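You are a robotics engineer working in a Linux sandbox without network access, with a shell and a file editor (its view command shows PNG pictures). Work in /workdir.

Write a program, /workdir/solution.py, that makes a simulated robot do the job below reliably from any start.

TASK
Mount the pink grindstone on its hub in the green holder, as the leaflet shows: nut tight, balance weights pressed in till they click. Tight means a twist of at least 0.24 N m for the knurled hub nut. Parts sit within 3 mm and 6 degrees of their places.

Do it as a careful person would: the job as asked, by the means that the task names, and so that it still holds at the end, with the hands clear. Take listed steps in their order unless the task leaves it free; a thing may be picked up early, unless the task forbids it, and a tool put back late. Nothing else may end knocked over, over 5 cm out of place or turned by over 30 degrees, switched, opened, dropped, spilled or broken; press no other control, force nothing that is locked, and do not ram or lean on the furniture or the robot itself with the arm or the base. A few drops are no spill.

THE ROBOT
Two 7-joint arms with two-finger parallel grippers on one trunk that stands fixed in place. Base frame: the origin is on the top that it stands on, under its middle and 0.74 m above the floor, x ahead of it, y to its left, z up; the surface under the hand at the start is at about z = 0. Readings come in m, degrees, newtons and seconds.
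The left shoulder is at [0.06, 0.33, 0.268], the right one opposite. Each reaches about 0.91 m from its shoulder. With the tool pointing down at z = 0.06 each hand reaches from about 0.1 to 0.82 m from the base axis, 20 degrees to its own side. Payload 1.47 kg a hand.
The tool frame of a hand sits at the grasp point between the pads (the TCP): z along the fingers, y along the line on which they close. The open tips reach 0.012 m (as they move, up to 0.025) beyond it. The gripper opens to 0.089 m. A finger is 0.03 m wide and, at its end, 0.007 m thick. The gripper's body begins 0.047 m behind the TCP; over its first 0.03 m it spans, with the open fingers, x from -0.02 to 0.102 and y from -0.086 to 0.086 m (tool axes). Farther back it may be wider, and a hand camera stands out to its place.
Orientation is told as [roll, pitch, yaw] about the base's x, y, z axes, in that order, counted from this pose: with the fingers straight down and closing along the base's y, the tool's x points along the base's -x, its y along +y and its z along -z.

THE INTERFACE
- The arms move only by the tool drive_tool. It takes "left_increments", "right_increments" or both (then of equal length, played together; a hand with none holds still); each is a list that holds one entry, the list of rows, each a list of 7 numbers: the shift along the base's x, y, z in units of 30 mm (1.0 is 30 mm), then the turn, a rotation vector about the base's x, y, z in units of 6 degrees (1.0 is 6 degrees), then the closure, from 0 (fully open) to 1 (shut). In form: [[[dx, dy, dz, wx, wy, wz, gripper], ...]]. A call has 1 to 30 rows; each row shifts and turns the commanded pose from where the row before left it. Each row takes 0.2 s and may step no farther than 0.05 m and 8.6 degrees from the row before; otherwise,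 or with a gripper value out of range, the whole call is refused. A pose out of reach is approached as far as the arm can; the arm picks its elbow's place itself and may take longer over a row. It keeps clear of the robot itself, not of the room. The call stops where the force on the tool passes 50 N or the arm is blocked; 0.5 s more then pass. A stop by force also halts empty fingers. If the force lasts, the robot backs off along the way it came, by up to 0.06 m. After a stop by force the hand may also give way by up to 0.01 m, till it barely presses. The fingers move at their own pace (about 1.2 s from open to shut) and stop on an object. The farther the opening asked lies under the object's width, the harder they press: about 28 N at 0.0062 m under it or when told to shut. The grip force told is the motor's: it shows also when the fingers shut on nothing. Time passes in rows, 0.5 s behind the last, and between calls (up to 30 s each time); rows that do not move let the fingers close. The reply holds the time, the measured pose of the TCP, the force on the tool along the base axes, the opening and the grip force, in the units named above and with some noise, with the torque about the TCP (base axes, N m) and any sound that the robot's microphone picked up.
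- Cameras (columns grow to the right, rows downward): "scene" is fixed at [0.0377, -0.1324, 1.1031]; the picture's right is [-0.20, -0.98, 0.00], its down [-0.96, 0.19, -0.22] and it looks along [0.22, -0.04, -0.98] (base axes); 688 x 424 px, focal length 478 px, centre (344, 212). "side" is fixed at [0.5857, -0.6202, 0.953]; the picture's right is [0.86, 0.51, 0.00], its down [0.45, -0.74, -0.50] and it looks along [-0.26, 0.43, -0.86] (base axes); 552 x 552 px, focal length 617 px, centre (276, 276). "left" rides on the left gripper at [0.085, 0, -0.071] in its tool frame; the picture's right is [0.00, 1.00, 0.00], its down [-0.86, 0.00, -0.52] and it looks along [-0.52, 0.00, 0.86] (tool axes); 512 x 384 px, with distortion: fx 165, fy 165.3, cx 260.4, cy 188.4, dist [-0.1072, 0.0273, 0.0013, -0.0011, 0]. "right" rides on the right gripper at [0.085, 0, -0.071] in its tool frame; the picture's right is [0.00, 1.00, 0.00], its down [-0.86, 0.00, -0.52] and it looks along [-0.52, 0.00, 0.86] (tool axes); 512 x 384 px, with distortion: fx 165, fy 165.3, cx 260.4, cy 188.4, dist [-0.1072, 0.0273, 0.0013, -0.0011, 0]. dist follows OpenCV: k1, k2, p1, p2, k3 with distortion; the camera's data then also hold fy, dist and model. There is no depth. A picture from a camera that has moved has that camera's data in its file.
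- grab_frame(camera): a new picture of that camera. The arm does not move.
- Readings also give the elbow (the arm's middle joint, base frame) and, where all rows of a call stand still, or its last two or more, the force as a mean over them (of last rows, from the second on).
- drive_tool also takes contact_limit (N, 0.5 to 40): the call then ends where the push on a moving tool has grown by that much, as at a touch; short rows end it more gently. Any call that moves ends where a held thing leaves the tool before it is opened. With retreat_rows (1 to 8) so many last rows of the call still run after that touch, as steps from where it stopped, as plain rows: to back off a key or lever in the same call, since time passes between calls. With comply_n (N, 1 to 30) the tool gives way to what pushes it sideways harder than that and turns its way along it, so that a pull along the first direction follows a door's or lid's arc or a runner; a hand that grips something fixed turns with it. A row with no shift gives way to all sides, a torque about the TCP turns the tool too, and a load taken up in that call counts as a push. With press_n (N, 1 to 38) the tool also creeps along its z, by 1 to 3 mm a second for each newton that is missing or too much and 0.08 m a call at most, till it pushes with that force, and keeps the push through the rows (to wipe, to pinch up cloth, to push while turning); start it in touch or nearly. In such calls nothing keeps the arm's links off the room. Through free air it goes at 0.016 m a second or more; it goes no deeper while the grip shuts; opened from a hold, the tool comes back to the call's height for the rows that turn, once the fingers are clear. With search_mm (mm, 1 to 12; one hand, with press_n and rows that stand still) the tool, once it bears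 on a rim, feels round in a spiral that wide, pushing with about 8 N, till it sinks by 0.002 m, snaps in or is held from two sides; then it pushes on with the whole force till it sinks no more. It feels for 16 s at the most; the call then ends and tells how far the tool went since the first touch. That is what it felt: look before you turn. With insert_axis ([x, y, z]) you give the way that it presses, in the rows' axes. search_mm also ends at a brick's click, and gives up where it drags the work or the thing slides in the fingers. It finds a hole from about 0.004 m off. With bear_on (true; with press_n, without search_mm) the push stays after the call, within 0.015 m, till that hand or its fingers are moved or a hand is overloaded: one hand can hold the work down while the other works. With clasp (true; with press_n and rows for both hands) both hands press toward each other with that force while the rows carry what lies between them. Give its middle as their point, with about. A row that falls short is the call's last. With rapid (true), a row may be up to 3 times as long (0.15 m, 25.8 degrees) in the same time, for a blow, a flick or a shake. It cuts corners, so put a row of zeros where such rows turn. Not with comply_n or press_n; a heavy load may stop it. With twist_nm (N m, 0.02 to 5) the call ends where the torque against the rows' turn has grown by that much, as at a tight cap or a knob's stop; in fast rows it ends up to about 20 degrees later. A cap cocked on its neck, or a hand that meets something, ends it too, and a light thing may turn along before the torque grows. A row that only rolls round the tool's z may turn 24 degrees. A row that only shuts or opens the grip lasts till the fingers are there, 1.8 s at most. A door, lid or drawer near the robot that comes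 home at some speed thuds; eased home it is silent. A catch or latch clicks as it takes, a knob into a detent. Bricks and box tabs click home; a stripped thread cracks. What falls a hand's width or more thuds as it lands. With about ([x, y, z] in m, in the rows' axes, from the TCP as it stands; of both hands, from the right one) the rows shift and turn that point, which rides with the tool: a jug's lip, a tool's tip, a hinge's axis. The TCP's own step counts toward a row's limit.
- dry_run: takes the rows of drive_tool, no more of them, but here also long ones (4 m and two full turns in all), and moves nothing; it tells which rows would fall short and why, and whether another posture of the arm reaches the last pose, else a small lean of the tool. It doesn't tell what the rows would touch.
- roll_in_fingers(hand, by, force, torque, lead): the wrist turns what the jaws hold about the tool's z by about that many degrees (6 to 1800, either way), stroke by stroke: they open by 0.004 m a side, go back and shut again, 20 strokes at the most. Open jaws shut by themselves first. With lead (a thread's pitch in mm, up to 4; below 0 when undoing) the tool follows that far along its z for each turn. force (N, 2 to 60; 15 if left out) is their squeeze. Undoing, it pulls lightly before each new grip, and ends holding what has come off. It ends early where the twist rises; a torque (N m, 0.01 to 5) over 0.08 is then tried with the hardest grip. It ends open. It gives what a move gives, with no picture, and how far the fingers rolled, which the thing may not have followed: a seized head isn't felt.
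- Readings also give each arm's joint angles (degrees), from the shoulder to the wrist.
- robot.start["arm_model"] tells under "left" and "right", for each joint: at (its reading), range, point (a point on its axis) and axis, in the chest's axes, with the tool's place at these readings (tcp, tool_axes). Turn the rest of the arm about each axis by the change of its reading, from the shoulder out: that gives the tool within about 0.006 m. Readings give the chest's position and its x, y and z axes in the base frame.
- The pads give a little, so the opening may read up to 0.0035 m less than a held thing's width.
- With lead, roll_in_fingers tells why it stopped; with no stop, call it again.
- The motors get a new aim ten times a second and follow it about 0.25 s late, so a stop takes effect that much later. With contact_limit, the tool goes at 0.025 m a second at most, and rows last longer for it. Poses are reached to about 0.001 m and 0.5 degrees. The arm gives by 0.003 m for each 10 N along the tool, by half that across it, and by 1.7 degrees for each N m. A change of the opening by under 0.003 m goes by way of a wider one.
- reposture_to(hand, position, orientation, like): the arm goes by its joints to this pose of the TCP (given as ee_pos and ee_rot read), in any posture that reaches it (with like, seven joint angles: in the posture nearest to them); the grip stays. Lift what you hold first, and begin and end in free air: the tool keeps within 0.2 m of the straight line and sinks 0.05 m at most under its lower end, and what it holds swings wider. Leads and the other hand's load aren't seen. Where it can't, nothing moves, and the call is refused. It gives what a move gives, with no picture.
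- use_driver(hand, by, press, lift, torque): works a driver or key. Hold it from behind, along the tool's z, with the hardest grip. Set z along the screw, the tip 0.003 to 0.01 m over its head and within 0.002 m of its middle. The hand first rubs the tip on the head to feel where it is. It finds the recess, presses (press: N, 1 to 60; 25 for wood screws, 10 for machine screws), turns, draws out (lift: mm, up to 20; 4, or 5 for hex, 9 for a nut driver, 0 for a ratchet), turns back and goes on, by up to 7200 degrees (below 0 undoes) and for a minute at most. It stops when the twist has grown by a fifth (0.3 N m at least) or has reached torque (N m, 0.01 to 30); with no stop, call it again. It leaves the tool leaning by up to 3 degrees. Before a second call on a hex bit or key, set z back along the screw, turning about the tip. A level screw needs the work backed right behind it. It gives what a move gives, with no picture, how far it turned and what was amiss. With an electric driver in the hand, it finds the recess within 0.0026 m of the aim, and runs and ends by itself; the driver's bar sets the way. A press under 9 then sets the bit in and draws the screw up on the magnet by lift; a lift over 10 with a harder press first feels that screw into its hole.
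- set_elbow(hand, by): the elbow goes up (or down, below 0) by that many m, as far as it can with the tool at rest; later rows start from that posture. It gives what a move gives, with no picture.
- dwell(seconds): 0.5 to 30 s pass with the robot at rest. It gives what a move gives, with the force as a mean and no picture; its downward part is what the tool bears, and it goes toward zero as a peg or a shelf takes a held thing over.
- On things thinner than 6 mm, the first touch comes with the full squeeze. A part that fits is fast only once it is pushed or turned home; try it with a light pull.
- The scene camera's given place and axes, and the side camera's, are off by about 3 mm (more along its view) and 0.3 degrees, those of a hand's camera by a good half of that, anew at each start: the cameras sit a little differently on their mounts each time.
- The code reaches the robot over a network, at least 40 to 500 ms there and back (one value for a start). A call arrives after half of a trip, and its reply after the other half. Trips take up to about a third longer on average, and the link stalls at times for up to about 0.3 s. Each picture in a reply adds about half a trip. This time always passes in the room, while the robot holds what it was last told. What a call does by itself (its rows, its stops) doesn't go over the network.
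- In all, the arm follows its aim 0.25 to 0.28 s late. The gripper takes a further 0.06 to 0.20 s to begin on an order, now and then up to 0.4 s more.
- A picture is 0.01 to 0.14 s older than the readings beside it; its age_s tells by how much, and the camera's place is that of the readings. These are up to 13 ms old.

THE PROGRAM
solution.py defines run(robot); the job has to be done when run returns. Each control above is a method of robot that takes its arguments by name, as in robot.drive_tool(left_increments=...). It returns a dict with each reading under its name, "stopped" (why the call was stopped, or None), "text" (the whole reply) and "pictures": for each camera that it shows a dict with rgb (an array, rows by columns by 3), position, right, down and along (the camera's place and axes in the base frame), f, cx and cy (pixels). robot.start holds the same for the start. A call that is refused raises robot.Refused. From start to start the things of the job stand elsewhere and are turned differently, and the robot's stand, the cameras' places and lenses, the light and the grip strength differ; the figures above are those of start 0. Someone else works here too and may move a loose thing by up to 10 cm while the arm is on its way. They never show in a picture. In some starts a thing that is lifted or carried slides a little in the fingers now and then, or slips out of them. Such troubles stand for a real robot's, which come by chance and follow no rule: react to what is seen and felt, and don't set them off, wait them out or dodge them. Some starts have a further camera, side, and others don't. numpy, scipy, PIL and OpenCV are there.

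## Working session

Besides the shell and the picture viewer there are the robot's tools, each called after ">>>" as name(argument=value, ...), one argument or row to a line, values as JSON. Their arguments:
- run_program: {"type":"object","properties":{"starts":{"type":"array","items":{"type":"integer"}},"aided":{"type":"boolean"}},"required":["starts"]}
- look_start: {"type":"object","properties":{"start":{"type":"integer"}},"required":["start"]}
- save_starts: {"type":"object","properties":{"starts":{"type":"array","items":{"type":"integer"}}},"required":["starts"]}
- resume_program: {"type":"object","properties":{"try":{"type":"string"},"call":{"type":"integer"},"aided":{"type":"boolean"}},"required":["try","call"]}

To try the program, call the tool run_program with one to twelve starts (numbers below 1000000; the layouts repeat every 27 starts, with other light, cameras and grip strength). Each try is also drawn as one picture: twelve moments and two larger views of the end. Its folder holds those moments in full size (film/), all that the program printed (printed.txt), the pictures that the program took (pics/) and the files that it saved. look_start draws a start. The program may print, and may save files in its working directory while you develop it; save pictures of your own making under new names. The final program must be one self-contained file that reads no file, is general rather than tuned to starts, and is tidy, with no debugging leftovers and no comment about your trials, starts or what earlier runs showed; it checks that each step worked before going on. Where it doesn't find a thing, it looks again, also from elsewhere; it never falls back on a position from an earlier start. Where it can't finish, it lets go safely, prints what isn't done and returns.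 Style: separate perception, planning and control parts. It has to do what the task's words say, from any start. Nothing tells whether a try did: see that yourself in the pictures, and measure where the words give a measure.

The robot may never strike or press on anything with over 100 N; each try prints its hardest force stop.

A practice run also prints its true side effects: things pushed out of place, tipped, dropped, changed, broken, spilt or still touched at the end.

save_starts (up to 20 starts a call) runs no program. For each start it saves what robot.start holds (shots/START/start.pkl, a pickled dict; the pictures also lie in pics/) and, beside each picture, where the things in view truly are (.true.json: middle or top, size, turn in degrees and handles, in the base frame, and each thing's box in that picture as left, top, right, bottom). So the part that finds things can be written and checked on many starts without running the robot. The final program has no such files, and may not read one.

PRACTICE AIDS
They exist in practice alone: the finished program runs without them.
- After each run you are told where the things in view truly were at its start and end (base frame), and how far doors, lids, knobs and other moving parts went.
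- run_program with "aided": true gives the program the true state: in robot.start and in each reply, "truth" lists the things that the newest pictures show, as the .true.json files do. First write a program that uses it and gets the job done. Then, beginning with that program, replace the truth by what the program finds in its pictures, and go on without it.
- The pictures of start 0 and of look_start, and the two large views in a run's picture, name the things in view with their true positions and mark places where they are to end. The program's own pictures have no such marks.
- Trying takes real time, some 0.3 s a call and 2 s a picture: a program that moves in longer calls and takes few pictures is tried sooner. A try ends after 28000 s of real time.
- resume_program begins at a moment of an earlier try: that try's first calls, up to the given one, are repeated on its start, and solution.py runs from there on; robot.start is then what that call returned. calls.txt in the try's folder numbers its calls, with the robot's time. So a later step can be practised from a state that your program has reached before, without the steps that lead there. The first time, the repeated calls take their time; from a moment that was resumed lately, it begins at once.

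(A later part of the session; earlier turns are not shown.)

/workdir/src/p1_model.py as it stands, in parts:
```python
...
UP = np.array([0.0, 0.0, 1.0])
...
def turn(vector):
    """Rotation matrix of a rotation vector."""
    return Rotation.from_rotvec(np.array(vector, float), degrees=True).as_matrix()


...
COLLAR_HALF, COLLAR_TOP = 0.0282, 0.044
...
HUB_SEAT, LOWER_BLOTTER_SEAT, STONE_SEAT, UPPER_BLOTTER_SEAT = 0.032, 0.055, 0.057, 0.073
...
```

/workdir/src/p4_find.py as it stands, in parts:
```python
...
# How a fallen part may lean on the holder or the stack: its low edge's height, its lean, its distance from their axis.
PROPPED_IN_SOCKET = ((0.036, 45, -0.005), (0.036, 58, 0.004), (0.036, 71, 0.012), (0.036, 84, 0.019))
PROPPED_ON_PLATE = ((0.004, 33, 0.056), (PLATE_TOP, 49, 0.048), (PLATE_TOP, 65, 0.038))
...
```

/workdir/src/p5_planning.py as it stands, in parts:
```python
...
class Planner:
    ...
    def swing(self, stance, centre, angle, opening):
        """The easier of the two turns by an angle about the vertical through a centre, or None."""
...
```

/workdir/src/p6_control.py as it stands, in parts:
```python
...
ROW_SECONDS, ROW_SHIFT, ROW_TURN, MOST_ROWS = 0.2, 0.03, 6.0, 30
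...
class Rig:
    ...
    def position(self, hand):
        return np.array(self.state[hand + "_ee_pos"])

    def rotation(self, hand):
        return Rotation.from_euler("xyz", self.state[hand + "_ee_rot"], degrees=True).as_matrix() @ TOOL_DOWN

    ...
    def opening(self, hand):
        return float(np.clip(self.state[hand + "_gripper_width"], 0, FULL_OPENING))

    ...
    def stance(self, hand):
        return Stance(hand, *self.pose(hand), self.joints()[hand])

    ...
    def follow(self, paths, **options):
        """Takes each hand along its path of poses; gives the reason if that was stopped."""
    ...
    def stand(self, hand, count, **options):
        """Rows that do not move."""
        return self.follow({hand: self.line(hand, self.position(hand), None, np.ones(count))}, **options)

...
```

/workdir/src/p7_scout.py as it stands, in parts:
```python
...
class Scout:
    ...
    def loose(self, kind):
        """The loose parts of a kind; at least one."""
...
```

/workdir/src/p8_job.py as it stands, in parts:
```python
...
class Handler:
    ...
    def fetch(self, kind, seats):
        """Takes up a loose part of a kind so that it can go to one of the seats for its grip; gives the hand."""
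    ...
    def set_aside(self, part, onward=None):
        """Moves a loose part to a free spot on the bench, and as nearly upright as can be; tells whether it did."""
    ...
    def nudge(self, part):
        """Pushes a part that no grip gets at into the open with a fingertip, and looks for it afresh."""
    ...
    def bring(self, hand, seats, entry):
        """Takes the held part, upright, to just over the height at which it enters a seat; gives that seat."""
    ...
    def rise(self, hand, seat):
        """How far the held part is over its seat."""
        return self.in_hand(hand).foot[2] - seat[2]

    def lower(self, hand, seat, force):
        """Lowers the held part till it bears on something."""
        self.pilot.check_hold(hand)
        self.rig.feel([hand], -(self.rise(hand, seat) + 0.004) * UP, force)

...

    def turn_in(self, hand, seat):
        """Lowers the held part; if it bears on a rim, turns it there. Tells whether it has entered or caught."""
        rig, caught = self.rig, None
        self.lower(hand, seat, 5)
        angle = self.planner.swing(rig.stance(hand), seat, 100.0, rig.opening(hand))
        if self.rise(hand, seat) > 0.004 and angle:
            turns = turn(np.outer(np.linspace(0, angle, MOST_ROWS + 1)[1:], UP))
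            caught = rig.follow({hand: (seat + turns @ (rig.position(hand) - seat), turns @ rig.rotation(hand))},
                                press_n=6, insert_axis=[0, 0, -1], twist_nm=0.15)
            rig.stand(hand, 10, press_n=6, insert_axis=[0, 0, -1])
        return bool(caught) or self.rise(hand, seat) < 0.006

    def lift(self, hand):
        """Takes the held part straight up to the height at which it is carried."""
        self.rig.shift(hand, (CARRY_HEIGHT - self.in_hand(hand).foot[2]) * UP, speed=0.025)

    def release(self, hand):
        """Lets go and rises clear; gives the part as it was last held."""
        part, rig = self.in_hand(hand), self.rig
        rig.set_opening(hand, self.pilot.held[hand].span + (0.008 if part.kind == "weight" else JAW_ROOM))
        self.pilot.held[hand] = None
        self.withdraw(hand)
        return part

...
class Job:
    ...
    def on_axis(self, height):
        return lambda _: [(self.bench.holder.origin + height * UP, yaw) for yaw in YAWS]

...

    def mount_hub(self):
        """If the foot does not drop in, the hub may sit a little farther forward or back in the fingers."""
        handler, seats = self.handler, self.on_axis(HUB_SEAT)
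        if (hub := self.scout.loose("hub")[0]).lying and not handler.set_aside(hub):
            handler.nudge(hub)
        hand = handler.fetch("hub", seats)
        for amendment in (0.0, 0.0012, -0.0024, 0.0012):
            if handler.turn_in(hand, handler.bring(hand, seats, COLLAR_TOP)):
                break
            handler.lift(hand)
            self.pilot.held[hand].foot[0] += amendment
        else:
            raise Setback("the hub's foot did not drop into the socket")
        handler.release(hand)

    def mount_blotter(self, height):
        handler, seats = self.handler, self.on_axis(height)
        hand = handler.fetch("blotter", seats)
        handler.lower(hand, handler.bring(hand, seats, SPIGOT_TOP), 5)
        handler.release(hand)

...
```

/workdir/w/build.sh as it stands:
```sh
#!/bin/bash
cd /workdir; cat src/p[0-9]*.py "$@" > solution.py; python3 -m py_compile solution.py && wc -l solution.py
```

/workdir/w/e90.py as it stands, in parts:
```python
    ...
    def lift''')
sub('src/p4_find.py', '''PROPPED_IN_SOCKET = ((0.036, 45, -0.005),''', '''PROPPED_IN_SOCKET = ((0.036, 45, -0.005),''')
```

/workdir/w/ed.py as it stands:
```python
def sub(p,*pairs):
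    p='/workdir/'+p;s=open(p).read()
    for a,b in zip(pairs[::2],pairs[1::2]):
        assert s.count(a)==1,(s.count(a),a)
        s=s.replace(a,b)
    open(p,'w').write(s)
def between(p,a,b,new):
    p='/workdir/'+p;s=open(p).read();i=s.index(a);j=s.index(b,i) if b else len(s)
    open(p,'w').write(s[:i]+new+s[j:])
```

```bash
cd /workdir/w; cat > e92.py <<'EOF'
from ed import *
import re
p='/workdir/src/p8_job.py';s=open(p).read()
a=s.index('    def turn_in(');b=s.index('    def lift(')
s=s[:a]+'''    def turn_in(self, hand, seat):
        """Lowers the held part; if it bears on a rim, turns it there slowly till it catches.

        A harder push would tilt it between the fingers.
        """
        rig, push = self.rig, {"press_n": 3, "insert_axis": [0, 0, -1]}
        self.lower(hand, seat, 3)
        angle = self.planner.swing(rig.stance(hand), seat, 100.0, rig.opening(hand))
        if self.rise(hand, seat) > 0.004 and angle:
            turns = turn(np.outer(np.linspace(0, angle, 2 * MOST_ROWS + 1)[1:], UP))
            rig.follow({hand: (seat + turns @ (rig.position(hand) - seat), turns @ rig.rotation(hand))},
                       twist_nm=0.08, **push)
            rig.stand(hand, 10, **push)

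'''+s[b:]
a=s.index('    def mount_hub(');b=s.index('    def mount_blotter(')
s=s[:a]+'''    def mount_hub(self):
        """The square foot is hidden under the hub, so its way into the socket is found by turning."""
        handler, seats = self.handler, self.on_axis(HUB_SEAT)
        if (hub := self.scout.loose("hub")[0]).lying and not handler.set_aside(hub):
            handler.nudge(hub)
        hand = handler.fetch("hub", seats)
        handler.turn_in(hand, handler.bring(hand, seats, COLLAR_TOP))
        handler.release(hand)

'''+s[b:]
open(p,'w').write(s)
sub('src/p4_find.py', '''PROPPED_IN_SOCKET = ((0.036, 45, -0.005), (0.036, 58, 0.004), (0.036, 71, 0.012), (0.036, 84, 0.019))''',
 '''PROPPED_IN_SOCKET = ((0.036, 22, 0.003), (0.036, 45, -0.005), (0.036, 58, 0.004), (0.036, 71, 0.012),
                     (0.036, 84, 0.019))''')
EOF
python3 e92.py; cd ..; w/build.sh w/dbg.py w/trace.py; grep -h "FIT inspect hub" runs/042*/log.txt | awk '{for(i=1;i<=NF;i++) if($i=="tilt" && $(i+1)>8) print}' | cut -c1-130
```

```text
2643 solution.py
   FIT inspect hub [ 289.6 -173.7   41.7] ax [-19.5  -3.4] s0.60 ERR [-0.2  0.3 -0.9] tilt 21 yaw 126.0
   FIT inspect hub [ 349.7 -176.4   43.3] ax [11.2  9.7] s0.54 ERR [-0.6  0.4 -1.4] tilt 16 yaw 17.0
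   FIT inspect hub [ 357.1 -168.4   42.2] ax [  3.1 -19.8] s0.56 ERR [-0.1  0.7 -0.5] tilt 22 yaw 27.0
   FIT inspect hub [ 359.1 -169.    41.9] ax [-7.7 -9.6] s0.61 ERR [-0.5  0.2 -1.4] tilt 12 yaw -35.0
   FIT inspect hub [ 362.2 -171.3   42.6] ax [-19.4  -6.7] s0.61 ERR [-0.5 -0.3 -0.2] tilt 20 yaw -55.0
   FIT inspect hub [ 351.3 -176.7   40.9] ax [8.  8.6] s0.57 ERR [ 0.1  0.4 -2.4] tilt 11 yaw 34.0
   FIT inspect hub [ 288.4 -178.4   41. ] ax [-7.2  8.9] s0.65 ERR [-0.9 -0.1 -2.2] tilt 10 yaw -54.0
   FIT inspect hub [ 285.7 -170.    41.3] ax [ -0.3 -11.2] s0.50 ERR [ 1.5  0.3 -0.8] tilt 16 yaw 58.0
   FIT inspect hub [ 277.7 -171.    43.8] ax [ 9.2 -1. ] s0.66 ERR [ 0.3  0.3 -1.1] tilt 10 yaw -90.0
   FIT inspect hub [ 282.9 -170.4   39.1] ax [ 12.1 -11.2] s0.59 ERR [ 0.2 -0.1 -1.8] tilt 18 yaw -133.0
   FIT inspect hub [ 279.8 -169.7   40.9] ax [ 9.6 -8.7] s0.66 ERR [-0.4 -0.9 -2.5] tilt 11 yaw -35.0
   FIT inspect hub [ 284.3 -181.5   34.9] ax [ 9.3 22.3] s0.34 ERR [-50.1  77.9  46.2] tilt 117 yaw 112.0
   FIT inspect hub [ 292.8 -102.9   41.9] ax [-20.1  -1.8] s0.55 ERR [ 0.7  0.  -0.8] tilt 22 yaw -70.0
   FIT inspect hub [ 287.1 -108.6   42.2] ax [ 0.4 18.4] s0.50 ERR [ 2.3 -0.5 -1.1] tilt 21 yaw -150.0
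   FIT inspect hub [ 278.8 -100.4   42.7] ax [ 8.3 -1.4] s0.60 ERR [ 0.8  0.7 -2.2] tilt 9 yaw -110.0
   FIT inspect hub [ 349.8 -168.7   42.2] ax [ 9.6 -8.5] s0.52 ERR [-1.4  0.2 -1.2] tilt 15 yaw -33.0
   FIT inspect hub [276.2 -78.8  42.7] ax [17.5 12.2] s0.54 ERR [-0.3  0.5 -0.3] tilt 21 yaw 14.0
   FIT inspect hub [274.3 -74.7  41.8] ax [18.3 -0.4] s0.54 ERR [ 1.4  1.1 -1.5] tilt 14 yaw -99.0
   FIT inspect hub [ 352.9 -166.3   41.7] ax [  8.6 -10.5] s0.61 ERR [ 0.1  0.4 -1.8] tilt 11 yaw -145.0
```

```bash
cd /workdir; sed -i 's/((0.036, 22, 0.003)/((0.036, 22, 0.008)/' src/p4_find.py; w/build.sh; sed -n 1,30p src/p1_model.py; sed -n '/^class Place/,$p' src/p1_model.py
```

```text
2533 solution.py
"""Mounts a grindstone on its hub in the holder, in the order of the leaflet:
hub, blotter, stone, blotter, outer flange, nut, three balance weights.

The file has five parts: model, perception, planning, control and the job itself.
Lengths are in metres and angles in degrees, in the robot's base frame unless said otherwise.
"""
import contextlib
import itertools
from dataclasses import dataclass, field, replace
from functools import cache, partial

import cv2
import numpy as np
from scipy import ndimage
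from scipy.optimize import least_squares
from scipy.spatial.distance import cdist
from scipy.spatial.transform import Rotation

# ======================================================================================
# Model: the parts, the bench and the robot
# ======================================================================================

HANDS = ("left", "right")
UP = np.array([0.0, 0.0, 1.0])
TOOL_DOWN = np.diag([-1.0, 1.0, -1.0])


class Trouble(Exception):
    """The job cannot go on; the message tells what was seen or felt."""

class Place:
    """A spot on the bench with a direction."""
    origin: np.ndarray
    yaw: float

    def to_base(self, points):
        return np.asarray(points, float) @ turn(self.yaw * UP).T + self.origin

    def to_local(self, points):
        return (points - self.origin) @ turn(self.yaw * UP)


def leaflet_points(across, up):
    """Points of the sheet, in the axes of a Place at the middle of its lower edge."""
    slope = np.radians(LEAFLET_SLOPE)
    return np.stack(np.broadcast_arrays(up * np.cos(slope), across, up * np.sin(slope)), axis=-1)


def spheres(points, radius):
    """Obstacles are rows of x, y, z and radius."""
    points = np.reshape(points, (-1, 3))
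    return np.column_stack([points, np.broadcast_to(radius, len(points))])


FULL_OPENING = 0.0888
FINGER_HALF = 0.0155
CAMERA_IN_TOOL = np.array([0.085, 0.0, -0.071])
MAST = np.vstack([
    spheres(lattice(spaced(-0.10, 0.061, 0.02), [-0.017, 0.0, 0.017], [0.07, 0.088]), 0.016),
    spheres([0.0, 0.0, 0.025], 0.056),
    spheres(np.linspace([0.0, 0.0, 0.1], [-0.23, 0.0, 1.0], 26), 0.026)])


def tip_depth(opening):
    """How far the fingertips reach beyond the TCP."""
    return np.sqrt(0.055 ** 2 - (opening / 2 - 0.009) ** 2) - 0.03


def hand_boxes(narrow, wide):
    """Boxes (low and high corner, tool axes) that hold the hand at all openings in a range."""
    tip = tip_depth(np.clip(0.018, narrow, wide))
    inner, outer = narrow / 2, wide / 2
    finger = np.array([
        [[-FINGER_HALF, inner, tip - 0.011], [FINGER_HALF, outer + 0.007, tip]],
        [[-FINGER_HALF, inner, tip - 0.042], [FINGER_HALF, outer + 0.014, tip - 0.011]],
        [[-0.02, inner, tip - 0.068], [0.02, outer + 0.032, tip - 0.042]],
        [[-0.02, 0.02, -0.11], [0.02, 0.055 + 0.7 * outer, tip - 0.062]]])
    mirrored = np.sort(finger * [1, -1, 1], axis=1)
    body = np.array([
        [[-0.039, -0.054, -0.15], [0.039, 0.054, -0.052]],
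        [[-0.06, -0.03, -0.125], [-0.03, 0.03, -0.08]],
        [[0.03, -0.022, -0.11], [0.113, 0.022, -0.062]],
        [[-0.046, -0.046, -0.25], [0.046, 0.046, -0.15]]])
    return np.concatenate([finger, mirrored, body])


class Chain:
    """Kinematics of one arm; all methods work on many postures at once."""

    def __init__(self, start, hand):
        model = start["arm_model"][hand]
        axes, chest = np.array(start["chest axes"]), np.array(start["chest position"])
        self.reference = np.array(model["at"])
        self.limits = np.array(model["range"]).T
        self.points = np.array(model["point"]) @ axes + chest
        self.axes = unit(np.array(model["axis"]) @ axes)
        self.tcp = np.array(model["tcp"]) @ axes + chest
        self.tool = (np.array(model["tool_axes"]) @ axes).T
        self.shoulder = self.points[0]
        self.column = spheres(np.linspace(self.shoulder * [1, 1, 0], self.shoulder, 9),
                              [0.066, 0.056, 0.056, 0.056, 0.056, 0.056, 0.06, 0.075, 0.09])

    def forward(self, joints):
        """TCP, tool axes, and a point and the axis of each joint."""
        angles = np.atleast_2d(joints) - self.reference
        rotation, shift = np.tile(np.eye(3), (len(angles), 1, 1)), np.zeros((len(angles), 3))
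        points, axes = [], []
        for point, axis, angle in zip(self.points, self.axes, angles.T):
            points.append(rotation @ point + shift)
            axes.append(rotation @ axis)
            rotation = rotation @ turn(np.outer(angle, axis))
            shift = points[-1] - rotation @ point
        return (rotation @ self.tcp + shift, rotation @ self.tool,
                np.stack(points, axis=1), np.stack(axes, axis=1))

    def links(self, joints):
        """Spheres along the upper arm, the forearm and the wrist."""
        points = self.forward(joints)[2]
        spans = ((1, 3, [0.08] * 5), (3, 5, [0.08, 0.075, 0.065, 0.06, 0.06, 0.07]), (5, 6, [0.07, 0.05]))
        rows = []
        for first, last, radii in spans:
            for step, radius in enumerate(radii, 1):
                centre = points[:, first] + (points[:, last] - points[:, first]) * step / len(radii)
                rows.append(spheres(centre, radius))
        return np.stack(rows, axis=1)

    def seed(self, positions, rotations):
        """Elbow-up postures that face the poses."""
        joints = np.tile([0.0, 0.0, 0.0, 110.0, 0.0, 70.0, 0.0], (len(positions), 1))
        wrists = positions - 0.25 * rotations[:, :, 2]
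        joints[:, 0] = azimuth(wrists - self.shoulder) * np.sign(self.axes[0, 2])
        _, tool, _, axes = self.forward(joints)
        yaw = wrap(azimuth(rotations[:, :, 1]) - azimuth(tool[:, :, 1]))
        joints[:, 6] = yaw * np.sign(axes[:, 6, 2])
        return joints

    def solve(self, positions, rotations, joints):
        """Postures near the given ones that reach the poses, and the strain of each (inf: none)."""
        joints, mobility = joints.copy(), np.array([1.0, 1.0, 0.4, 1.0, 1.0, 1.0, 1.0])
        unsolved = np.arange(len(joints))
        for _ in range(30):
            tcp, tool, points, axes = self.forward(joints[unsolved])
            twist = Rotation.from_matrix(rotations[unsolved] @ tool.transpose(0, 2, 1)).as_rotvec()
            error = np.hstack([positions[unsolved] - tcp, 0.3 * twist])
            rates = np.concatenate([np.cross(axes, tcp[:, None] - points), 0.3 * axes], axis=2)
            rates *= mobility[:, None]
            normal = rates.transpose(0, 2, 1) @ rates + 2e-4 * np.eye(6)
            step = np.degrees(rates @ np.linalg.solve(normal, error[..., None]))[..., 0] * mobility
            step /= np.maximum(1.0, np.abs(step).max(axis=1, keepdims=True) / 20)
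            joints[unsolved] = np.clip(joints[unsolved] + step, self.limits[0] + 3, self.limits[1] - 3)
            unsolved = unsolved[np.linalg.norm(error, axis=1) > 3e-4]
            if not len(unsolved):
                break
        strain = self.strain(joints)
        strain[unsolved] = np.inf
        return joints, strain

    def strain(self, joints):
        """About 0 for an easy posture; 1 and more near a joint's end, twisted or stretched out."""
        room = np.minimum(joints - self.limits[0], self.limits[1] - joints)
        cramped = np.clip(1 - room / [30, 15, 30, 12, 30, 20, 30], 0, None) ** 2
        twisted = (joints[:, 2] / 70) ** 2 + (joints[:, 4] / 110) ** 2
        stretched = np.clip((55 - joints[:, 3]) / 15, 0, None) ** 2
        return 2.5 * cramped.sum(axis=1) + twisted + stretched
```

>>> run_program(
  starts=[135,136,137,138,139,140,141,142,143,144,145,146],
)

```text
start 135: the program ran to its end; ended at 930 s after 418 calls; force stops 0; side effects: none; picture: runs/043_start135/film.png
truly, at the start (base frame, m): wheel hub middle [0.425, -0.079, 0.035], turned 134.0 degrees; blue card blotter middle [0.428, 0.16, 0.021], turned -83.0 degrees; pink grindstone middle [0.395, -0.31, 0.038], turned -81.0 degrees; blue card blotter middle [0.441, 0.065, 0.021], turned -83.0 degrees; outer flange middle [0.225, -0.016, 0.006], turned 105.0 degrees; knurled hub nut middle [0.301, -0.582, 0.01], turned 59.0 degrees; brass balance weight middle [0.17, -0.195, 0.012], turned 155.0 degrees; brass balance weight middle [0.141, -0.408, 0.012], turned 80.0 degrees; brass balance weight middle [0.392, -0.19, 0.012], turned -22.0 degrees; leaflet middle [0.64, -0.178, 0.133], turned -87.0 degrees; wheel rest middle [0.395,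 -0.31, 0.019], turned -81.0 degrees; blotter board middle [0.434, 0.112, 0.013], turned -83.0 degrees; weight block middle [0.255, -0.41, 0.007], turned -90.0 degrees; black crate middle [0.67, -0.585, 0.052], turned -87.0 degrees
truly, at the end (base frame, m): wheel hub middle [0.33, -0.175, 0.066], turned 88.0 degrees; blue card blotter middle [0.33, -0.175, 0.073], turned -144.0 degrees; pink grindstone middle [0.33, -0.175, 0.065], turned -57.0 degrees; blue card blotter middle [0.33, -0.176, 0.056], turned -114.0 degrees; outer flange middle [0.33, -0.175, 0.08], turned 73.0 degrees; knurled hub nut middle [0.33, -0.175, 0.095], turned 57.0 degrees; brass balance weight middle [0.314, -0.19, 0.091], turned -88.0 degrees; brass balance weight middle [0.351, -0.182, 0.091], turned 107.0 degrees; brass balance weight middle [0.325, -0.154, 0.091], turned -25.0 degrees; blotter board middle [0.434, 0.112, 0.013], turned -83.0 degrees
Done: hub into the holder.
Done: first blotter on.
Done: stone on.
Done: second blotter on.
Done: outer flange on.
Done: nut on the stud.
Done: nut tight.
Done: first weight in.
Done: second weight in.
Done: third weight in.

start 136: the program ran to its end; ended at 1328 s after 624 calls; force stops 0; side effects: none; picture: runs/043_start136/film.png
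truly, at the start (base frame, m): wheel hub middle [0.203, 0.4, 0.035], turned -172.0 degrees; blue card blotter middle [0.176, 0.211, 0.021], turned -112.0 degrees; pink grindstone middle [0.233, -0.278, 0.038], turned -113.0 degrees; blue card blotter middle [0.14, 0.122, 0.021], turned -112.0 degrees; outer flange middle [0.304, 0.023, 0.006], turned 25.0 degrees; knurled hub nut middle [0.337, -0.124, 0.01], turned 72.0 degrees; brass balance weight middle [0.139, -0.068, 0.012], turned -166.0 degrees; brass balance weight middle [0.217, 0.049, 0.012], turned 154.0 degrees; brass balance weight middle [0.405, -0.086, 0.012], turned 151.0 degrees; leaflet middle [0.539, -0.077, 0.133], turned -86.0 degrees; wheel rest middle [0.233, -0.278, 0.019], turned -113.0 degrees; weight block middle [0.155, -0.31, 0.007], turned -90.0 degrees; blotter board middle [0.158, 0.167, 0.013], turned -112.0 degrees; black crate middle [0.57, -0.485, 0.052], turned -87.0 degrees
truly, at the end (base frame, m): wheel hub middle [0.23, -0.075, 0.066], turned 88.0 degrees; blue card blotter middle [0.23, -0.075, 0.073], turned -175.0 degrees; pink grindstone middle [0.23, -0.075, 0.065], turned -104.0 degrees; blue card blotter middle [0.229, -0.075, 0.056], turned -157.0 degrees; outer flange middle [0.23, -0.075, 0.08], turned 23.0 degrees; knurled hub nut middle [0.23, -0.075, 0.095], turned 22.0 degrees; brass balance weight middle [0.24, -0.152, 0.006], turned 178.0 degrees; brass balance weight middle [0.244, -0.057, 0.091], turned 116.0 degrees; brass balance weight middle [0.209, -0.072, 0.091], turned 144.0 degrees; blotter board middle [0.158, 0.167, 0.013], turned -112.0 degrees; wheel rest middle [0.233, -0.277, 0.019], turned -113.0 degrees; weight block middle [0.155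, -0.31, 0.007], turned -90.0 degrees; leaflet middle [0.539, -0.077, 0.133], turned -86.0 degrees
Done: hub into the holder.
Done: first blotter on.
Done: stone on.
Done: second blotter on.
Done: outer flange on.
Done: nut on the stud.
Done: nut tight.
Done: first weight in.
Done: second weight in.
Setback: no hand could take up the weight at [ 0.256 -0.121  0.084].
Setback: no hand could take up the weight at [ 0.24  -0.153  0.006].
Stopped: no loose weight is to be seen in a pose from which it can be mounted. Not done: third weight in.

start 137: the program ran to its end; ended at 730 s after 378 calls; force stops 0; side effects: none; picture: runs/043_start137/film.png
truly, at the start (base frame, m): wheel hub middle [0.421, -0.044, 0.035], turned -145.0 degrees; blue card blotter middle [0.293, 0.267, 0.021], turned -61.0 degrees; pink grindstone middle [0.362, -0.323, 0.038], turned -106.0 degrees; blue card blotter middle [0.339, 0.183, 0.021], turned -61.0 degrees; outer flange middle [0.188, 0.202, 0.006], turned 58.0 degrees; knurled hub nut middle [0.304, 0.074, 0.01], turned 124.0 degrees; brass balance weight middle [0.219, -0.182, 0.012], turned 92.0 degrees; brass balance weight middle [0.31, -0.182, 0.012], turned -170.0 degrees; brass balance weight middle [0.239, -0.095, 0.012], turned 129.0 degrees; leaflet middle [0.634, -0.065, 0.133], turned -84.0 degrees; wheel rest middle [0.362, -0.323, 0.019], turned -106.0 degrees; weight block middle [0.255, -0.31, 0.007], turned -90.0 degrees; blotter board middle [0.316, 0.225, 0.013], turned -61.0 degrees; black crate middle [0.67, -0.485, 0.052], turned -87.0 degrees
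truly, at the end (base frame, m): wheel hub middle [0.33, -0.075, 0.066], turned -180.0 degrees; blue card blotter middle [0.33, -0.074, 0.056], turned -126.0 degrees; pink grindstone middle [0.33, -0.075, 0.065], turned -101.0 degrees; blue card blotter middle [0.33, -0.074, 0.073], turned -123.0 degrees; outer flange middle [0.33, -0.075, 0.08], turned 30.0 degrees; knurled hub nut middle [0.33, -0.075, 0.095], turned 93.0 degrees; brass balance weight middle [0.341, -0.056, 0.091], turned 107.0 degrees; brass balance weight middle [0.341, -0.094, 0.091], turned -122.0 degrees; brass balance weight middle [0.308, -0.075, 0.091], turned 128.0 degrees; blotter board middle [0.316, 0.225, 0.013], turned -61.0 degrees; weight block middle [0.255, -0.31, 0.007], turned -90.0 degrees; wheel rest middle [0.361, -0.323, 0.019], turned -106.0 degrees
Done: hub into the holder.
Done: first blotter on.
Done: stone on.
Done: second blotter on.
Done: outer flange on.
Done: nut on the stud.
Done: nut tight.
Done: first weight in.
Done: second weight in.
Done: third weight in.

start 138: the program ran to its end; ended at 721 s after 381 calls; force stops 0; side effects: none; picture: runs/043_start138/film.png
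truly, at the start (base frame, m): wheel hub middle [0.22, 0.332, 0.035], turned 68.0 degrees; blue card blotter middle [0.417, 0.322, 0.021], turned -116.0 degrees; pink grindstone middle [0.352, -0.205, 0.038], turned -122.0 degrees; blue card blotter middle [0.376, 0.235, 0.021], turned -116.0 degrees; outer flange middle [0.329, 0.069, 0.006], turned -167.0 degrees; knurled hub nut middle [0.109, -0.139, 0.01], turned 11.0 degrees; brass balance weight middle [0.243, -0.005, 0.012], turned 71.0 degrees; brass balance weight middle [0.184, -0.115, 0.012], turned 120.0 degrees; brass balance weight middle [0.346, -0.35, 0.012], turned 64.0 degrees; wheel rest middle [0.352, -0.205, 0.019], turned -122.0 degrees; weight block middle [0.255, -0.31, 0.007], turned -90.0 degrees; leaflet middle [0.596, -0.073, 0.133], turned -92.0 degrees; blotter board middle [0.396, 0.278, 0.013], turned -116.0 degrees; black crate middle [0.67, -0.485, 0.052], turned -87.0 degrees
truly, at the end (base frame, m): wheel hub middle [0.33, -0.075, 0.066], turned 0.0 degrees; blue card blotter middle [0.331, -0.076, 0.073], turned -177.0 degrees; pink grindstone middle [0.33, -0.076, 0.065], turned -109.0 degrees; blue card blotter middle [0.331, -0.076, 0.056], turned 169.0 degrees; outer flange middle [0.331, -0.076, 0.08], turned 163.0 degrees; knurled hub nut middle [0.33, -0.075, 0.095], turned 13.0 degrees; brass balance weight middle [0.309, -0.081, 0.091], turned 131.0 degrees; brass balance weight middle [0.337, -0.055, 0.091], turned 174.0 degrees; brass balance weight middle [0.345, -0.092, 0.091], turned 14.0 degrees; blotter board middle [0.396, 0.278, 0.013], turned -116.0 degrees; weight block middle [0.255, -0.31, 0.007], turned -90.0 degrees; wheel rest middle [0.351, -0.205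, 0.019], turned -122.0 degrees
Done: hub into the holder.
Done: first blotter on.
Done: stone on.
Done: second blotter on.
Done: outer flange on.
Done: nut on the stud.
Done: nut tight.
Done: first weight in.
Done: second weight in.
Done: third weight in.

start 139: the program ran to its end; ended at 782 s after 360 calls; force stops 0; side effects: none; picture: runs/043_start139/film.png
truly, at the start (base frame, m): wheel hub middle [0.247, 0.367, 0.035], turned 60.0 degrees; blue card blotter middle [0.408, 0.318, 0.021], turned -87.0 degrees; pink grindstone middle [0.335, -0.221, 0.038], turned -74.0 degrees; blue card blotter middle [0.413, 0.222, 0.021], turned -87.0 degrees; outer flange middle [0.183, 0.08, 0.006], turned 33.0 degrees; knurled hub nut middle [0.315, 0.043, 0.01], turned -157.0 degrees; brass balance weight middle [0.2, -0.411, 0.012], turned 138.0 degrees; brass balance weight middle [0.405, -0.37, 0.012], turned 67.0 degrees; brass balance weight middle [0.105, -0.225, 0.012], turned -14.0 degrees; leaflet middle [0.631, -0.075, 0.133], turned -98.0 degrees; wheel rest middle [0.335, -0.221, 0.019], turned -74.0 degrees; weight block middle [0.255, -0.31, 0.007], turned -90.0 degrees; black crate middle [0.67, -0.485, 0.052], turned -87.0 degrees; blotter board middle [0.41, 0.27, 0.013], turned -87.0 degrees
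truly, at the end (base frame, m): wheel hub middle [0.33, -0.075, 0.066], turned -2.0 degrees; blue card blotter middle [0.33, -0.075, 0.073], turned -88.0 degrees; pink grindstone middle [0.33, -0.075, 0.065], turned -75.0 degrees; blue card blotter middle [0.33, -0.075, 0.056], turned -104.0 degrees; outer flange middle [0.33, -0.075, 0.08], turned -14.0 degrees; knurled hub nut middle [0.33, -0.075, 0.095], turned 177.0 degrees; brass balance weight middle [0.351, -0.069, 0.091], turned -176.0 degrees; brass balance weight middle [0.314, -0.059, 0.091], turned 173.0 degrees; brass balance weight middle [0.324, -0.096, 0.091], turned -178.0 degrees; weight block middle [0.255, -0.31, 0.007], turned -90.0 degrees; wheel rest middle [0.336, -0.221, 0.019], turned -74.0 degrees; blotter board middle [0.41, 0.27, 0.013], turned -87.0 degrees
Done: hub into the holder.
Done: first blotter on.
Done: stone on.
Done: second blotter on.
Done: outer flange on.
Done: nut on the stud.
Done: nut tight.
Done: first weight in.
Done: second weight in.
Done: third weight in.

start 140: the program ran to its end; ended at 745 s after 365 calls; force stops 0; side effects: none; picture: runs/043_start140/film.png
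truly, at the start (base frame, m): wheel hub middle [0.256, -0.047, 0.035], turned -19.0 degrees; blue card blotter middle [0.171, 0.128, 0.021], turned -73.0 degrees; pink grindstone middle [0.563, -0.324, 0.038], turned -17.0 degrees; blue card blotter middle [0.198, 0.036, 0.021], turned -73.0 degrees; outer flange middle [0.122, -0.032, 0.006], turned -5.0 degrees; knurled hub nut middle [0.19, -0.123, 0.01], turned 6.0 degrees; brass balance weight middle [0.494, -0.129, 0.012], turned -71.0 degrees; brass balance weight middle [0.343, -0.047, 0.012], turned -32.0 degrees; brass balance weight middle [0.412, -0.073, 0.012], turned 11.0 degrees; leaflet middle [0.587, 0.044, 0.133], turned -47.0 degrees; weight block middle [0.47, -0.393, 0.007], turned -45.0 degrees; wheel rest middle [0.563, -0.324, 0.019], turned -17.0 degrees; blotter board middle [0.185, 0.082, 0.013], turned -73.0 degrees
truly, at the end (base frame, m): wheel hub middle [0.357, -0.173, 0.066], turned -47.0 degrees; blue card blotter middle [0.357, -0.173, 0.056], turned -105.0 degrees; pink grindstone middle [0.357, -0.174, 0.065], turned -29.0 degrees; blue card blotter middle [0.357, -0.174, 0.073], turned -106.0 degrees; outer flange middle [0.357, -0.174, 0.08], turned 39.0 degrees; knurled hub nut middle [0.357, -0.173, 0.095], turned -10.0 degrees; brass balance weight middle [0.336, -0.177, 0.091], turned 73.0 degrees; brass balance weight middle [0.365, -0.153, 0.091], turned -52.0 degrees; brass balance weight middle [0.371, -0.191, 0.091], turned -99.0 degrees; blotter board middle [0.185, 0.082, 0.013], turned -73.0 degrees; weight block middle [0.47, -0.393, 0.007], turned -45.0 degrees
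Done: hub into the holder.
Done: first blotter on.
Done: stone on.
Done: second blotter on.
Done: outer flange on.
Done: nut on the stud.
Done: nut tight.
Done: first weight in.
Done: second weight in.
Done: third weight in.

start 141: the program ran to its end; ended at 789 s after 362 calls; force stops 0; side effects: none; picture: runs/043_start141/film.png
truly, at the start (base frame, m): wheel hub middle [0.443, -0.076, 0.035], turned 82.0 degrees; blue card blotter middle [0.289, 0.267, 0.021], turned -123.0 degrees; pink grindstone middle [0.406, -0.228, 0.038], turned -92.0 degrees; blue card blotter middle [0.237, 0.187, 0.021], turned -123.0 degrees; outer flange middle [0.381, 0.051, 0.006], turned 39.0 degrees; knurled hub nut middle [0.221, -0.203, 0.01], turned 10.0 degrees; brass balance weight middle [0.153, -0.167, 0.012], turned 49.0 degrees; brass balance weight middle [0.304, -0.345, 0.012], turned -87.0 degrees; brass balance weight middle [0.191, -0.088, 0.012], turned 72.0 degrees; wheel rest middle [0.406, -0.228, 0.019], turned -92.0 degrees; weight block middle [0.255, -0.31, 0.007], turned -90.0 degrees; black crate middle [0.67, -0.485, 0.052], turned -87.0 degrees; leaflet middle [0.64, -0.025, 0.133], turned -92.0 degrees; blotter board middle [0.263, 0.227, 0.013], turned -123.0 degrees
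truly, at the end (base frame, m): wheel hub middle [0.33, -0.075, 0.066], turned 88.0 degrees; blue card blotter middle [0.33, -0.075, 0.056], turned -138.0 degrees; pink grindstone middle [0.33, -0.075, 0.065], turned -83.0 degrees; blue card blotter middle [0.33, -0.075, 0.073], turned -154.0 degrees; outer flange middle [0.33, -0.075, 0.08], turned 7.0 degrees; knurled hub nut middle [0.33, -0.075, 0.095], turned -14.0 degrees; brass balance weight middle [0.333, -0.097, 0.091], turned -17.0 degrees; brass balance weight middle [0.31, -0.067, 0.091], turned 72.0 degrees; brass balance weight middle [0.347, -0.062, 0.091], turned 111.0 degrees; weight block middle [0.255, -0.31, 0.007], turned -90.0 degrees; blotter board middle [0.263, 0.227, 0.013], turned -123.0 degrees; wheel rest middle [0.406, -0.228, 0.019], turned -92.0 degrees
Done: hub into the holder.
Done: first blotter on.
Done: stone on.
Done: second blotter on.
Done: outer flange on.
Done: nut on the stud.
Done: nut tight.
Done: first weight in.
Done: second weight in.
Done: third weight in.

start 142: the program ran to its end; ended at 739 s after 382 calls; force stops 0; side effects: none; picture: runs/043_start142/film.png
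truly, at the start (base frame, m): wheel hub middle [0.441, 0.088, 0.035], turned 70.0 degrees; blue card blotter middle [0.477, 0.292, 0.021], turned -125.0 degrees; pink grindstone middle [0.399, -0.308, 0.038], turned -86.0 degrees; blue card blotter middle [0.422, 0.213, 0.021], turned -125.0 degrees; outer flange middle [0.183, 0.081, 0.006], turned 56.0 degrees; knurled hub nut middle [0.461, -0.075, 0.01], turned -66.0 degrees; brass balance weight middle [0.416, -0.028, 0.012], turned 163.0 degrees; brass balance weight middle [0.346, -0.205, 0.012], turned 1.0 degrees; brass balance weight middle [0.425, -0.139, 0.012], turned -45.0 degrees; leaflet middle [0.647, -0.057, 0.133], turned -90.0 degrees; blotter board middle [0.45, 0.252, 0.013], turned -125.0 degrees; wheel rest middle [0.399, -0.308, 0.019], turned -86.0 degrees; weight block middle [0.255, -0.31, 0.007], turned -90.0 degrees
truly, at the end (base frame, m): wheel hub middle [0.33, -0.075, 0.066], turned 0.0 degrees; blue card blotter middle [0.329, -0.075, 0.073], turned -141.0 degrees; pink grindstone middle [0.329, -0.074, 0.065], turned -86.0 degrees; blue card blotter middle [0.329, -0.074, 0.056], turned -139.0 degrees; outer flange middle [0.329, -0.075, 0.08], turned 42.0 degrees; knurled hub nut middle [0.33, -0.075, 0.095], turned -83.0 degrees; brass balance weight middle [0.308, -0.079, 0.091], turned -35.0 degrees; brass balance weight middle [0.344, -0.091, 0.091], turned 43.0 degrees; brass balance weight middle [0.336, -0.054, 0.091], turned 56.0 degrees; weight block middle [0.255, -0.31, 0.007], turned -90.0 degrees; blotter board middle [0.45, 0.252, 0.013], turned -125.0 degrees; wheel rest middle [0.399, -0.308, 0.019], turned -86.0 degrees
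Done: hub into the holder.
Done: first blotter on.
Done: stone on.
Done: second blotter on.
Done: outer flange on.
Done: nut on the stud.
Done: nut tight.
Done: first weight in.
Done: second weight in.
Done: third weight in.

start 143: the program ran to its end; ended at 878 s after 440 calls; force stops 0; side effects: none; picture: runs/043_start143/film.png
truly, at the start (base frame, m): wheel hub middle [0.359, 0.399, 0.035], turned 25.0 degrees; blue card blotter middle [0.262, 0.235, 0.021], turned -108.0 degrees; pink grindstone middle [0.323, -0.284, 0.038], turned -88.0 degrees; blue card blotter middle [0.233, 0.144, 0.021], turned -108.0 degrees; outer flange middle [0.169, 0.038, 0.006], turned 19.0 degrees; knurled hub nut middle [0.182, -0.184, 0.01], turned -146.0 degrees; brass balance weight middle [0.178, -0.117, 0.012], turned 119.0 degrees; brass balance weight middle [0.339, -0.174, 0.012], turned 121.0 degrees; brass balance weight middle [0.43, -0.298, 0.012], turned 166.0 degrees; wheel rest middle [0.323, -0.284, 0.019], turned -88.0 degrees; weight block middle [0.255, -0.31, 0.007], turned -90.0 degrees; blotter board middle [0.248, 0.19, 0.013], turned -108.0 degrees; leaflet middle [0.644, -0.066, 0.133], turned -98.0 degrees; black crate middle [0.67, -0.485, 0.052], turned -87.0 degrees
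truly, at the end (base frame, m): wheel hub middle [0.33, -0.075, 0.066], turned 89.0 degrees; blue card blotter middle [0.33, -0.075, 0.056], turned -125.0 degrees; pink grindstone middle [0.33, -0.075, 0.065], turned -74.0 degrees; blue card blotter middle [0.33, -0.075, 0.073], turned -124.0 degrees; outer flange middle [0.33, -0.075, 0.08], turned 2.0 degrees; knurled hub nut middle [0.33, -0.075, 0.095], turned -135.0 degrees; brass balance weight middle [0.348, -0.063, 0.091], turned 138.0 degrees; brass balance weight middle [0.31, -0.065, 0.091], turned -102.0 degrees; brass balance weight middle [0.33, -0.097, 0.091], turned 18.0 degrees; weight block middle [0.255, -0.31, 0.007], turned -91.0 degrees; wheel rest middle [0.324, -0.284, 0.019], turned -89.0 degrees; blotter board middle [0.248, 0.19, 0.013], turned -108.0 degrees
Setback: the hub slipped out of the left hand.
Done: hub into the holder.
Done: first blotter on.
Setback: the hands got no hold of the stone.
Setback: the hands got no hold of the stone.
Done: stone on.
Done: second blotter on.
Done: outer flange on.
Done: nut on the stud.
Done: nut tight.
Done: first weight in.
Done: second weight in.
Done: third weight in.

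start 144: the program ran to its end; ended at 804 s after 387 calls; force stops 0; side effects: none; picture: runs/043_start144/film.png
truly, at the start (base frame, m): wheel hub middle [0.294, -0.062, 0.035], turned -104.0 degrees; blue card blotter middle [0.144, 0.092, 0.021], turned -31.0 degrees; pink grindstone middle [0.525, -0.268, 0.038], turned -62.0 degrees; blue card blotter middle [0.226, 0.042, 0.021], turned -31.0 degrees; outer flange middle [0.207, -0.186, 0.006], turned -121.0 degrees; knurled hub nut middle [0.594, -0.334, 0.01], turned -158.0 degrees; brass balance weight middle [0.285, -0.323, 0.012], turned -103.0 degrees; brass balance weight middle [0.274, -0.23, 0.012], turned -8.0 degrees; brass balance weight middle [0.437, -0.128, 0.012], turned 101.0 degrees; leaflet middle [0.534, 0.056, 0.133], turned -49.0 degrees; weight block middle [0.47, -0.393, 0.007], turned -45.0 degrees; wheel rest middle [0.525, -0.268, 0.019], turned -62.0 degrees; blotter board middle [0.185, 0.067, 0.013], turned -31.0 degrees
truly, at the end (base frame, m): wheel hub middle [0.357, -0.173, 0.066], turned -137.0 degrees; blue card blotter middle [0.357, -0.173, 0.056], turned -65.0 degrees; pink grindstone middle [0.357, -0.174, 0.065], turned -78.0 degrees; blue card blotter middle [0.357, -0.174, 0.073], turned -48.0 degrees; outer flange middle [0.357, -0.173, 0.08], turned -108.0 degrees; knurled hub nut middle [0.357, -0.173, 0.095], turned -176.0 degrees; brass balance weight middle [0.374, -0.159, 0.091], turned -93.0 degrees; brass balance weight middle [0.337, -0.167, 0.091], turned -58.0 degrees; brass balance weight middle [0.362, -0.195, 0.091], turned -4.0 degrees; weight block middle [0.47, -0.393, 0.007], turned -45.0 degrees; blotter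 board middle [0.185, 0.067, 0.013], turned -31.0 degrees
Setback: the hub is no longer where it was seen.
Done: hub into the holder.
Done: first blotter on.
Done: stone on.
Done: second blotter on.
Done: outer flange on.
Done: nut on the stud.
Done: nut tight.
Done: first weight in.
Done: second weight in.
Done: third weight in.

start 145: the program ran to its end; ended at 708 s after 391 calls; force stops 0; side effects: none; picture: runs/043_start145/film.png
truly, at the start (base frame, m): wheel hub middle [0.203, 0.226, 0.035], turned -147.0 degrees; blue card blotter middle [0.433, 0.235, 0.021], turned -104.0 degrees; pink grindstone middle [0.369, -0.309, 0.038], turned -99.0 degrees; blue card blotter middle [0.41, 0.142, 0.021], turned -104.0 degrees; outer flange middle [0.279, 0.067, 0.006], turned -123.0 degrees; knurled hub nut middle [0.13, -0.104, 0.01], turned -11.0 degrees; brass balance weight middle [0.21, -0.262, 0.012], turned 159.0 degrees; brass balance weight middle [0.32, -0.198, 0.012], turned -134.0 degrees; brass balance weight middle [0.179, -0.137, 0.012], turned -69.0 degrees; leaflet middle [0.634, -0.068, 0.133], turned -94.0 degrees; blotter board middle [0.422, 0.189, 0.013], turned -104.0 degrees; wheel rest middle [0.369, -0.309, 0.019], turned -99.0 degrees; weight block middle [0.255, -0.31, 0.007], turned -90.0 degrees
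truly, at the end (base frame, m): wheel hub middle [0.33, -0.075, 0.066], turned 178.0 degrees; blue card blotter middle [0.33, -0.075, 0.056], turned -120.0 degrees; pink grindstone middle [0.33, -0.075, 0.065], turned -95.0 degrees; blue card blotter middle [0.33, -0.075, 0.073], turned -77.0 degrees; outer flange middle [0.33, -0.075, 0.08], turned -155.0 degrees; knurled hub nut middle [0.33, -0.075, 0.095], turned -13.0 degrees; brass balance weight middle [0.321, -0.055, 0.091], turned 169.0 degrees; brass balance weight middle [0.317, -0.093, 0.091], turned -168.0 degrees; brass balance weight middle [0.351, -0.077, 0.091], turned -88.0 degrees; blotter board middle [0.422, 0.189, 0.013], turned -104.0 degrees; weight block middle [0.255, -0.31, 0.007], turned -90.0 degrees; wheel rest middle [0.369, -0.309, 0.019], turned -99.0 degrees
Done: hub into the holder.
Done: first blotter on.
Done: stone on.
Done: second blotter on.
Done: outer flange on.
Done: nut on the stud.
Done: nut tight.
Done: first weight in.
Done: second weight in.
Done: third weight in.

start 146: the program ran to its end; ended at 863 s after 407 calls; force stops 0; side effects: none; picture: runs/043_start146/film.png
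truly, at the start (base frame, m): wheel hub middle [0.285, 0.159, 0.035], turned -95.0 degrees; blue card blotter middle [0.225, 0.03, 0.021], turned -25.0 degrees; pink grindstone middle [0.565, -0.278, 0.038], turned -47.0 degrees; blue card blotter middle [0.312, -0.01, 0.021], turned -25.0 degrees; outer flange middle [0.236, -0.213, 0.006], turned 66.0 degrees; knurled hub nut middle [0.589, -0.396, 0.01], turned -125.0 degrees; brass balance weight middle [0.194, -0.158, 0.012], turned 142.0 degrees; brass balance weight middle [0.457, -0.556, 0.012], turned -136.0 degrees; brass balance weight middle [0.316, -0.391, 0.012], turned 146.0 degrees; leaflet middle [0.581, 0.042, 0.133], turned -39.0 degrees; blotter board middle [0.269, 0.01, 0.013], turned -25.0 degrees; wheel rest middle [0.565, -0.278, 0.019], turned -47.0 degrees; weight block middle [0.47, -0.393, 0.007], turned -45.0 degrees
truly, at the end (base frame, m): wheel hub middle [0.357, -0.173, 0.066], turned 133.0 degrees; blue card blotter middle [0.357, -0.173, 0.073], turned -87.0 degrees; pink grindstone middle [0.357, -0.173, 0.065], turned -51.0 degrees; blue card blotter middle [0.357, -0.173, 0.056], turned -11.0 degrees; outer flange middle [0.357, -0.173, 0.08], turned 95.0 degrees; knurled hub nut middle [0.357, -0.173, 0.095], turned -138.0 degrees; brass balance weight middle [0.379, -0.171, 0.091], turned 150.0 degrees; brass balance weight middle [0.345, -0.155, 0.091], turned -24.0 degrees; brass balance weight middle [0.348, -0.193, 0.091], turned 47.0 degrees; blotter board middle [0.269, 0.01, 0.013], turned -25.0 degrees; weight block middle [0.47, -0.393, 0.007], turned -45.0 degrees; leaflet middle [0.581, 0.042, 0.133], turned -39.0 degrees; wheel rest middle [0.565, -0.278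, 0.019], turned -46.0 degrees
Setback: the hub is no longer where it was seen.
Done: hub into the holder.
Done: first blotter on.
Done: stone on.
Done: second blotter on.
Done: outer flange on.
Done: nut on the stud.
Done: nut tight.
Setback: the weight is no longer where it was seen.
Done: first weight in.
Done: second weight in.
Done: third weight in.
```

```bash
cd /workdir; cp solution.py w/solution_043.py; cp -r src w/src_bak_043; ls runs/043_start136/pics | wc -l; ls runs/043_start136/pics | tail -130 | grep png | tr '\n' ' '; awk '{printf "%s:%s ", $1, substr($4,1,2)}' runs/043_start136/calls.txt | cut -c1500-4500
```

```text
318
463_right.png 466_right.png 470_right.png 472_scene.png 475_right.png 479_right.png 484_left.png 488_left.png 491_left.png 494_left.png 497_left.png 500_left.png 503_left.png 506_right.png 509_right.png 512_right.png 517_right.png 519_scene.png 522_right.png 525_right.png 528_right.png 531_right.png 534_right.png 537_right.png 540_left.png 544_left.png 547_left.png 551_right.png 555_right.png 558_right.png 562_right.png 565_right.png 568_right.png 572_left.png 576_right.png 579_left.png 582_left.png 585_left.png 592_right.png 596_left.png 599_left.png 603_right.png 606_right.png 609_right.png 612_right.png 615_right.png 618_right.png 621_left.png 625_left.png 628_left.png 632_left.png 636_right.png 639_right.png 643_right.png 646_right.png 649_right.png 652_left.png 655_left.png 659_right.png 664_left.png 667_left.png 670_left.png 673_left.png 676_left.png 679_left.png gr 231:dr 232:dr 233:dr 234:dr 235:dr 236:dr 237:re 238:dw 239:gr 240:dr 241:dr 242:dw 243:gr 244:dr 245:dr 246:dr 247:dr 248:dr 249:dr 250:re 251:dw 252:gr 253:re 254:dw 255:gr 256:re 257:dr 258:ro 259:ro 260:ro 261:dr 262:dr 263:re 264:dw 265:gr 266:re 267:dw 268:gr 269:re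 270:dw 271:gr 272:dr 273:re 274:re 275:dw 276:gr 277:dr 278:dr 279:dw 280:gr 281:dr 282:dr 283:dr 284:dr 285:dr 286:re 287:dw 288:gr 289:dr 290:dw 291:gr 292:dr 293:dr 294:dr 295:dr 296:dr 297:dr 298:dr 299:re 300:dw 301:gr 302:re 303:dw 304:gr 305:dr 306:re 307:re 308:dw 309:gr 310:dr 311:dr 312:dw 313:gr 314:dr 315:dr 316:dr 317:dr 318:dr 319:dr 320:re 321:dw 322:gr 323:dr 324:dr 325:dw 326:gr 327:dr 328:dr 329:dr 330:dr 331:dr 332:re 333:dw 334:gr 335:re 336:dw 337:gr 338:dr 339:re 340:dw 341:gr 342:dr 343:dr 344:dw 345:gr 346:dr 347:dr 348:dr 349:dr 350:re 351:dw 352:gr 353:dr 354:dr 355:dw 356:gr 357:dr 358:dr 359:dw 360:gr 361:dr 362:dr 363:dr 364:re 365:dw 366:gr 367:re 368:dw 369:gr 370:re 371:dw 372:gr 373:re 374:dw 375:gr 376:re 377:dw 378:gr 379:re 380:re 381:dw 382:gr 383:dr 384:dr 385:dr 386:dr 387:dr 388:re 389:dw 390:gr 391:re 392:dw 393:gr 394:re 395:dw 396:gr 397:re 398:dw 399:gr 400:re 401:dw 402:gr 403:re 404:dw 405:gr 406:re 407:dw 408:gr 409:re 410:dw 411:gr 412:re 413:dw 414:gr 415:re 416:dw 417:gr 418:re 419:dw 420:gr 421:dw 422:gr 423:re 424:dw 425:gr 426:dr 427:re 428:dw 429:gr 430:dr 431:re 432:dw 433:gr 434:re 435:re 436:dw 437:gr 438:re 439:dw 440:gr 441:re 442:dw 443:gr 444:re 445:dw 446:gr 447:re 448:dw 449:gr 450:re 451:dw 452:gr 453:re 454:dw 455:gr 456:re 457:dw 458:gr 459:re 460:dw 461:gr 462:re 463:re 464:dw 465:gr 466:dw 467:gr 468:re 469:dw 470:gr 471:re 472:dw 473:gr 474:re 475:dw 476:gr 477:re 478:dw 479:gr 480:re 481:dw 482:gr 483:re 484:dw 485:gr 486:re 487:dw 488:gr 489:re 490:re 491:dw 492:gr 493:re 494:dw 495:gr 496:re 497:re 498:dw 499:gr 500:re 501:dw 502:gr 503:re 504:dw 505:gr 506:re 507:re 508:dw 509:gr 510:re 511:dw 512:gr 513:re 514:dw 515:gr 516:re 517:re 518:dw 519:gr 520:re 521:re 522:dw 523:gr 524:re 525:dw 526:gr 527:re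 528:dw 529:gr 530:re 531:dw 532:gr 533:re 534:re 535:re 536:re 537:dw 538:gr 539:re 540:re 541:dw 542:gr 543:re 544:dw 545:gr 546:re 547:re 548:dw 549:gr 550:re 551:dw 552:gr 553:re 554:dw 555:gr 556:re 557:dw 558:gr 559:re 560:dw 561:gr 562:re 563:dw 564:gr 565:re 566:dw 567:gr 568:re 569:dw 570:gr 571:re 572:dw 573:gr 574:re 575:re 576:dw 577:gr 578:re 579:re 580:dw 581:gr 582:re 583:dw 584:gr 585:re 586:re 587:dw 588:gr 589:re 590:dw 591:gr 592:re 593:dw 594:gr 595:re 596:dw 597:gr 598:re 599:dw 600:gr 601:re 602:re 603:dw 604:gr 605:re 606:re 607:dw 608:gr 609:re 610:dw 611:gr 612:re 613:dw 614:gr 615:re 616:dw 617:gr 618:re 619:dw 620:gr 621:re 622:dw 623:gr 624:re 
```

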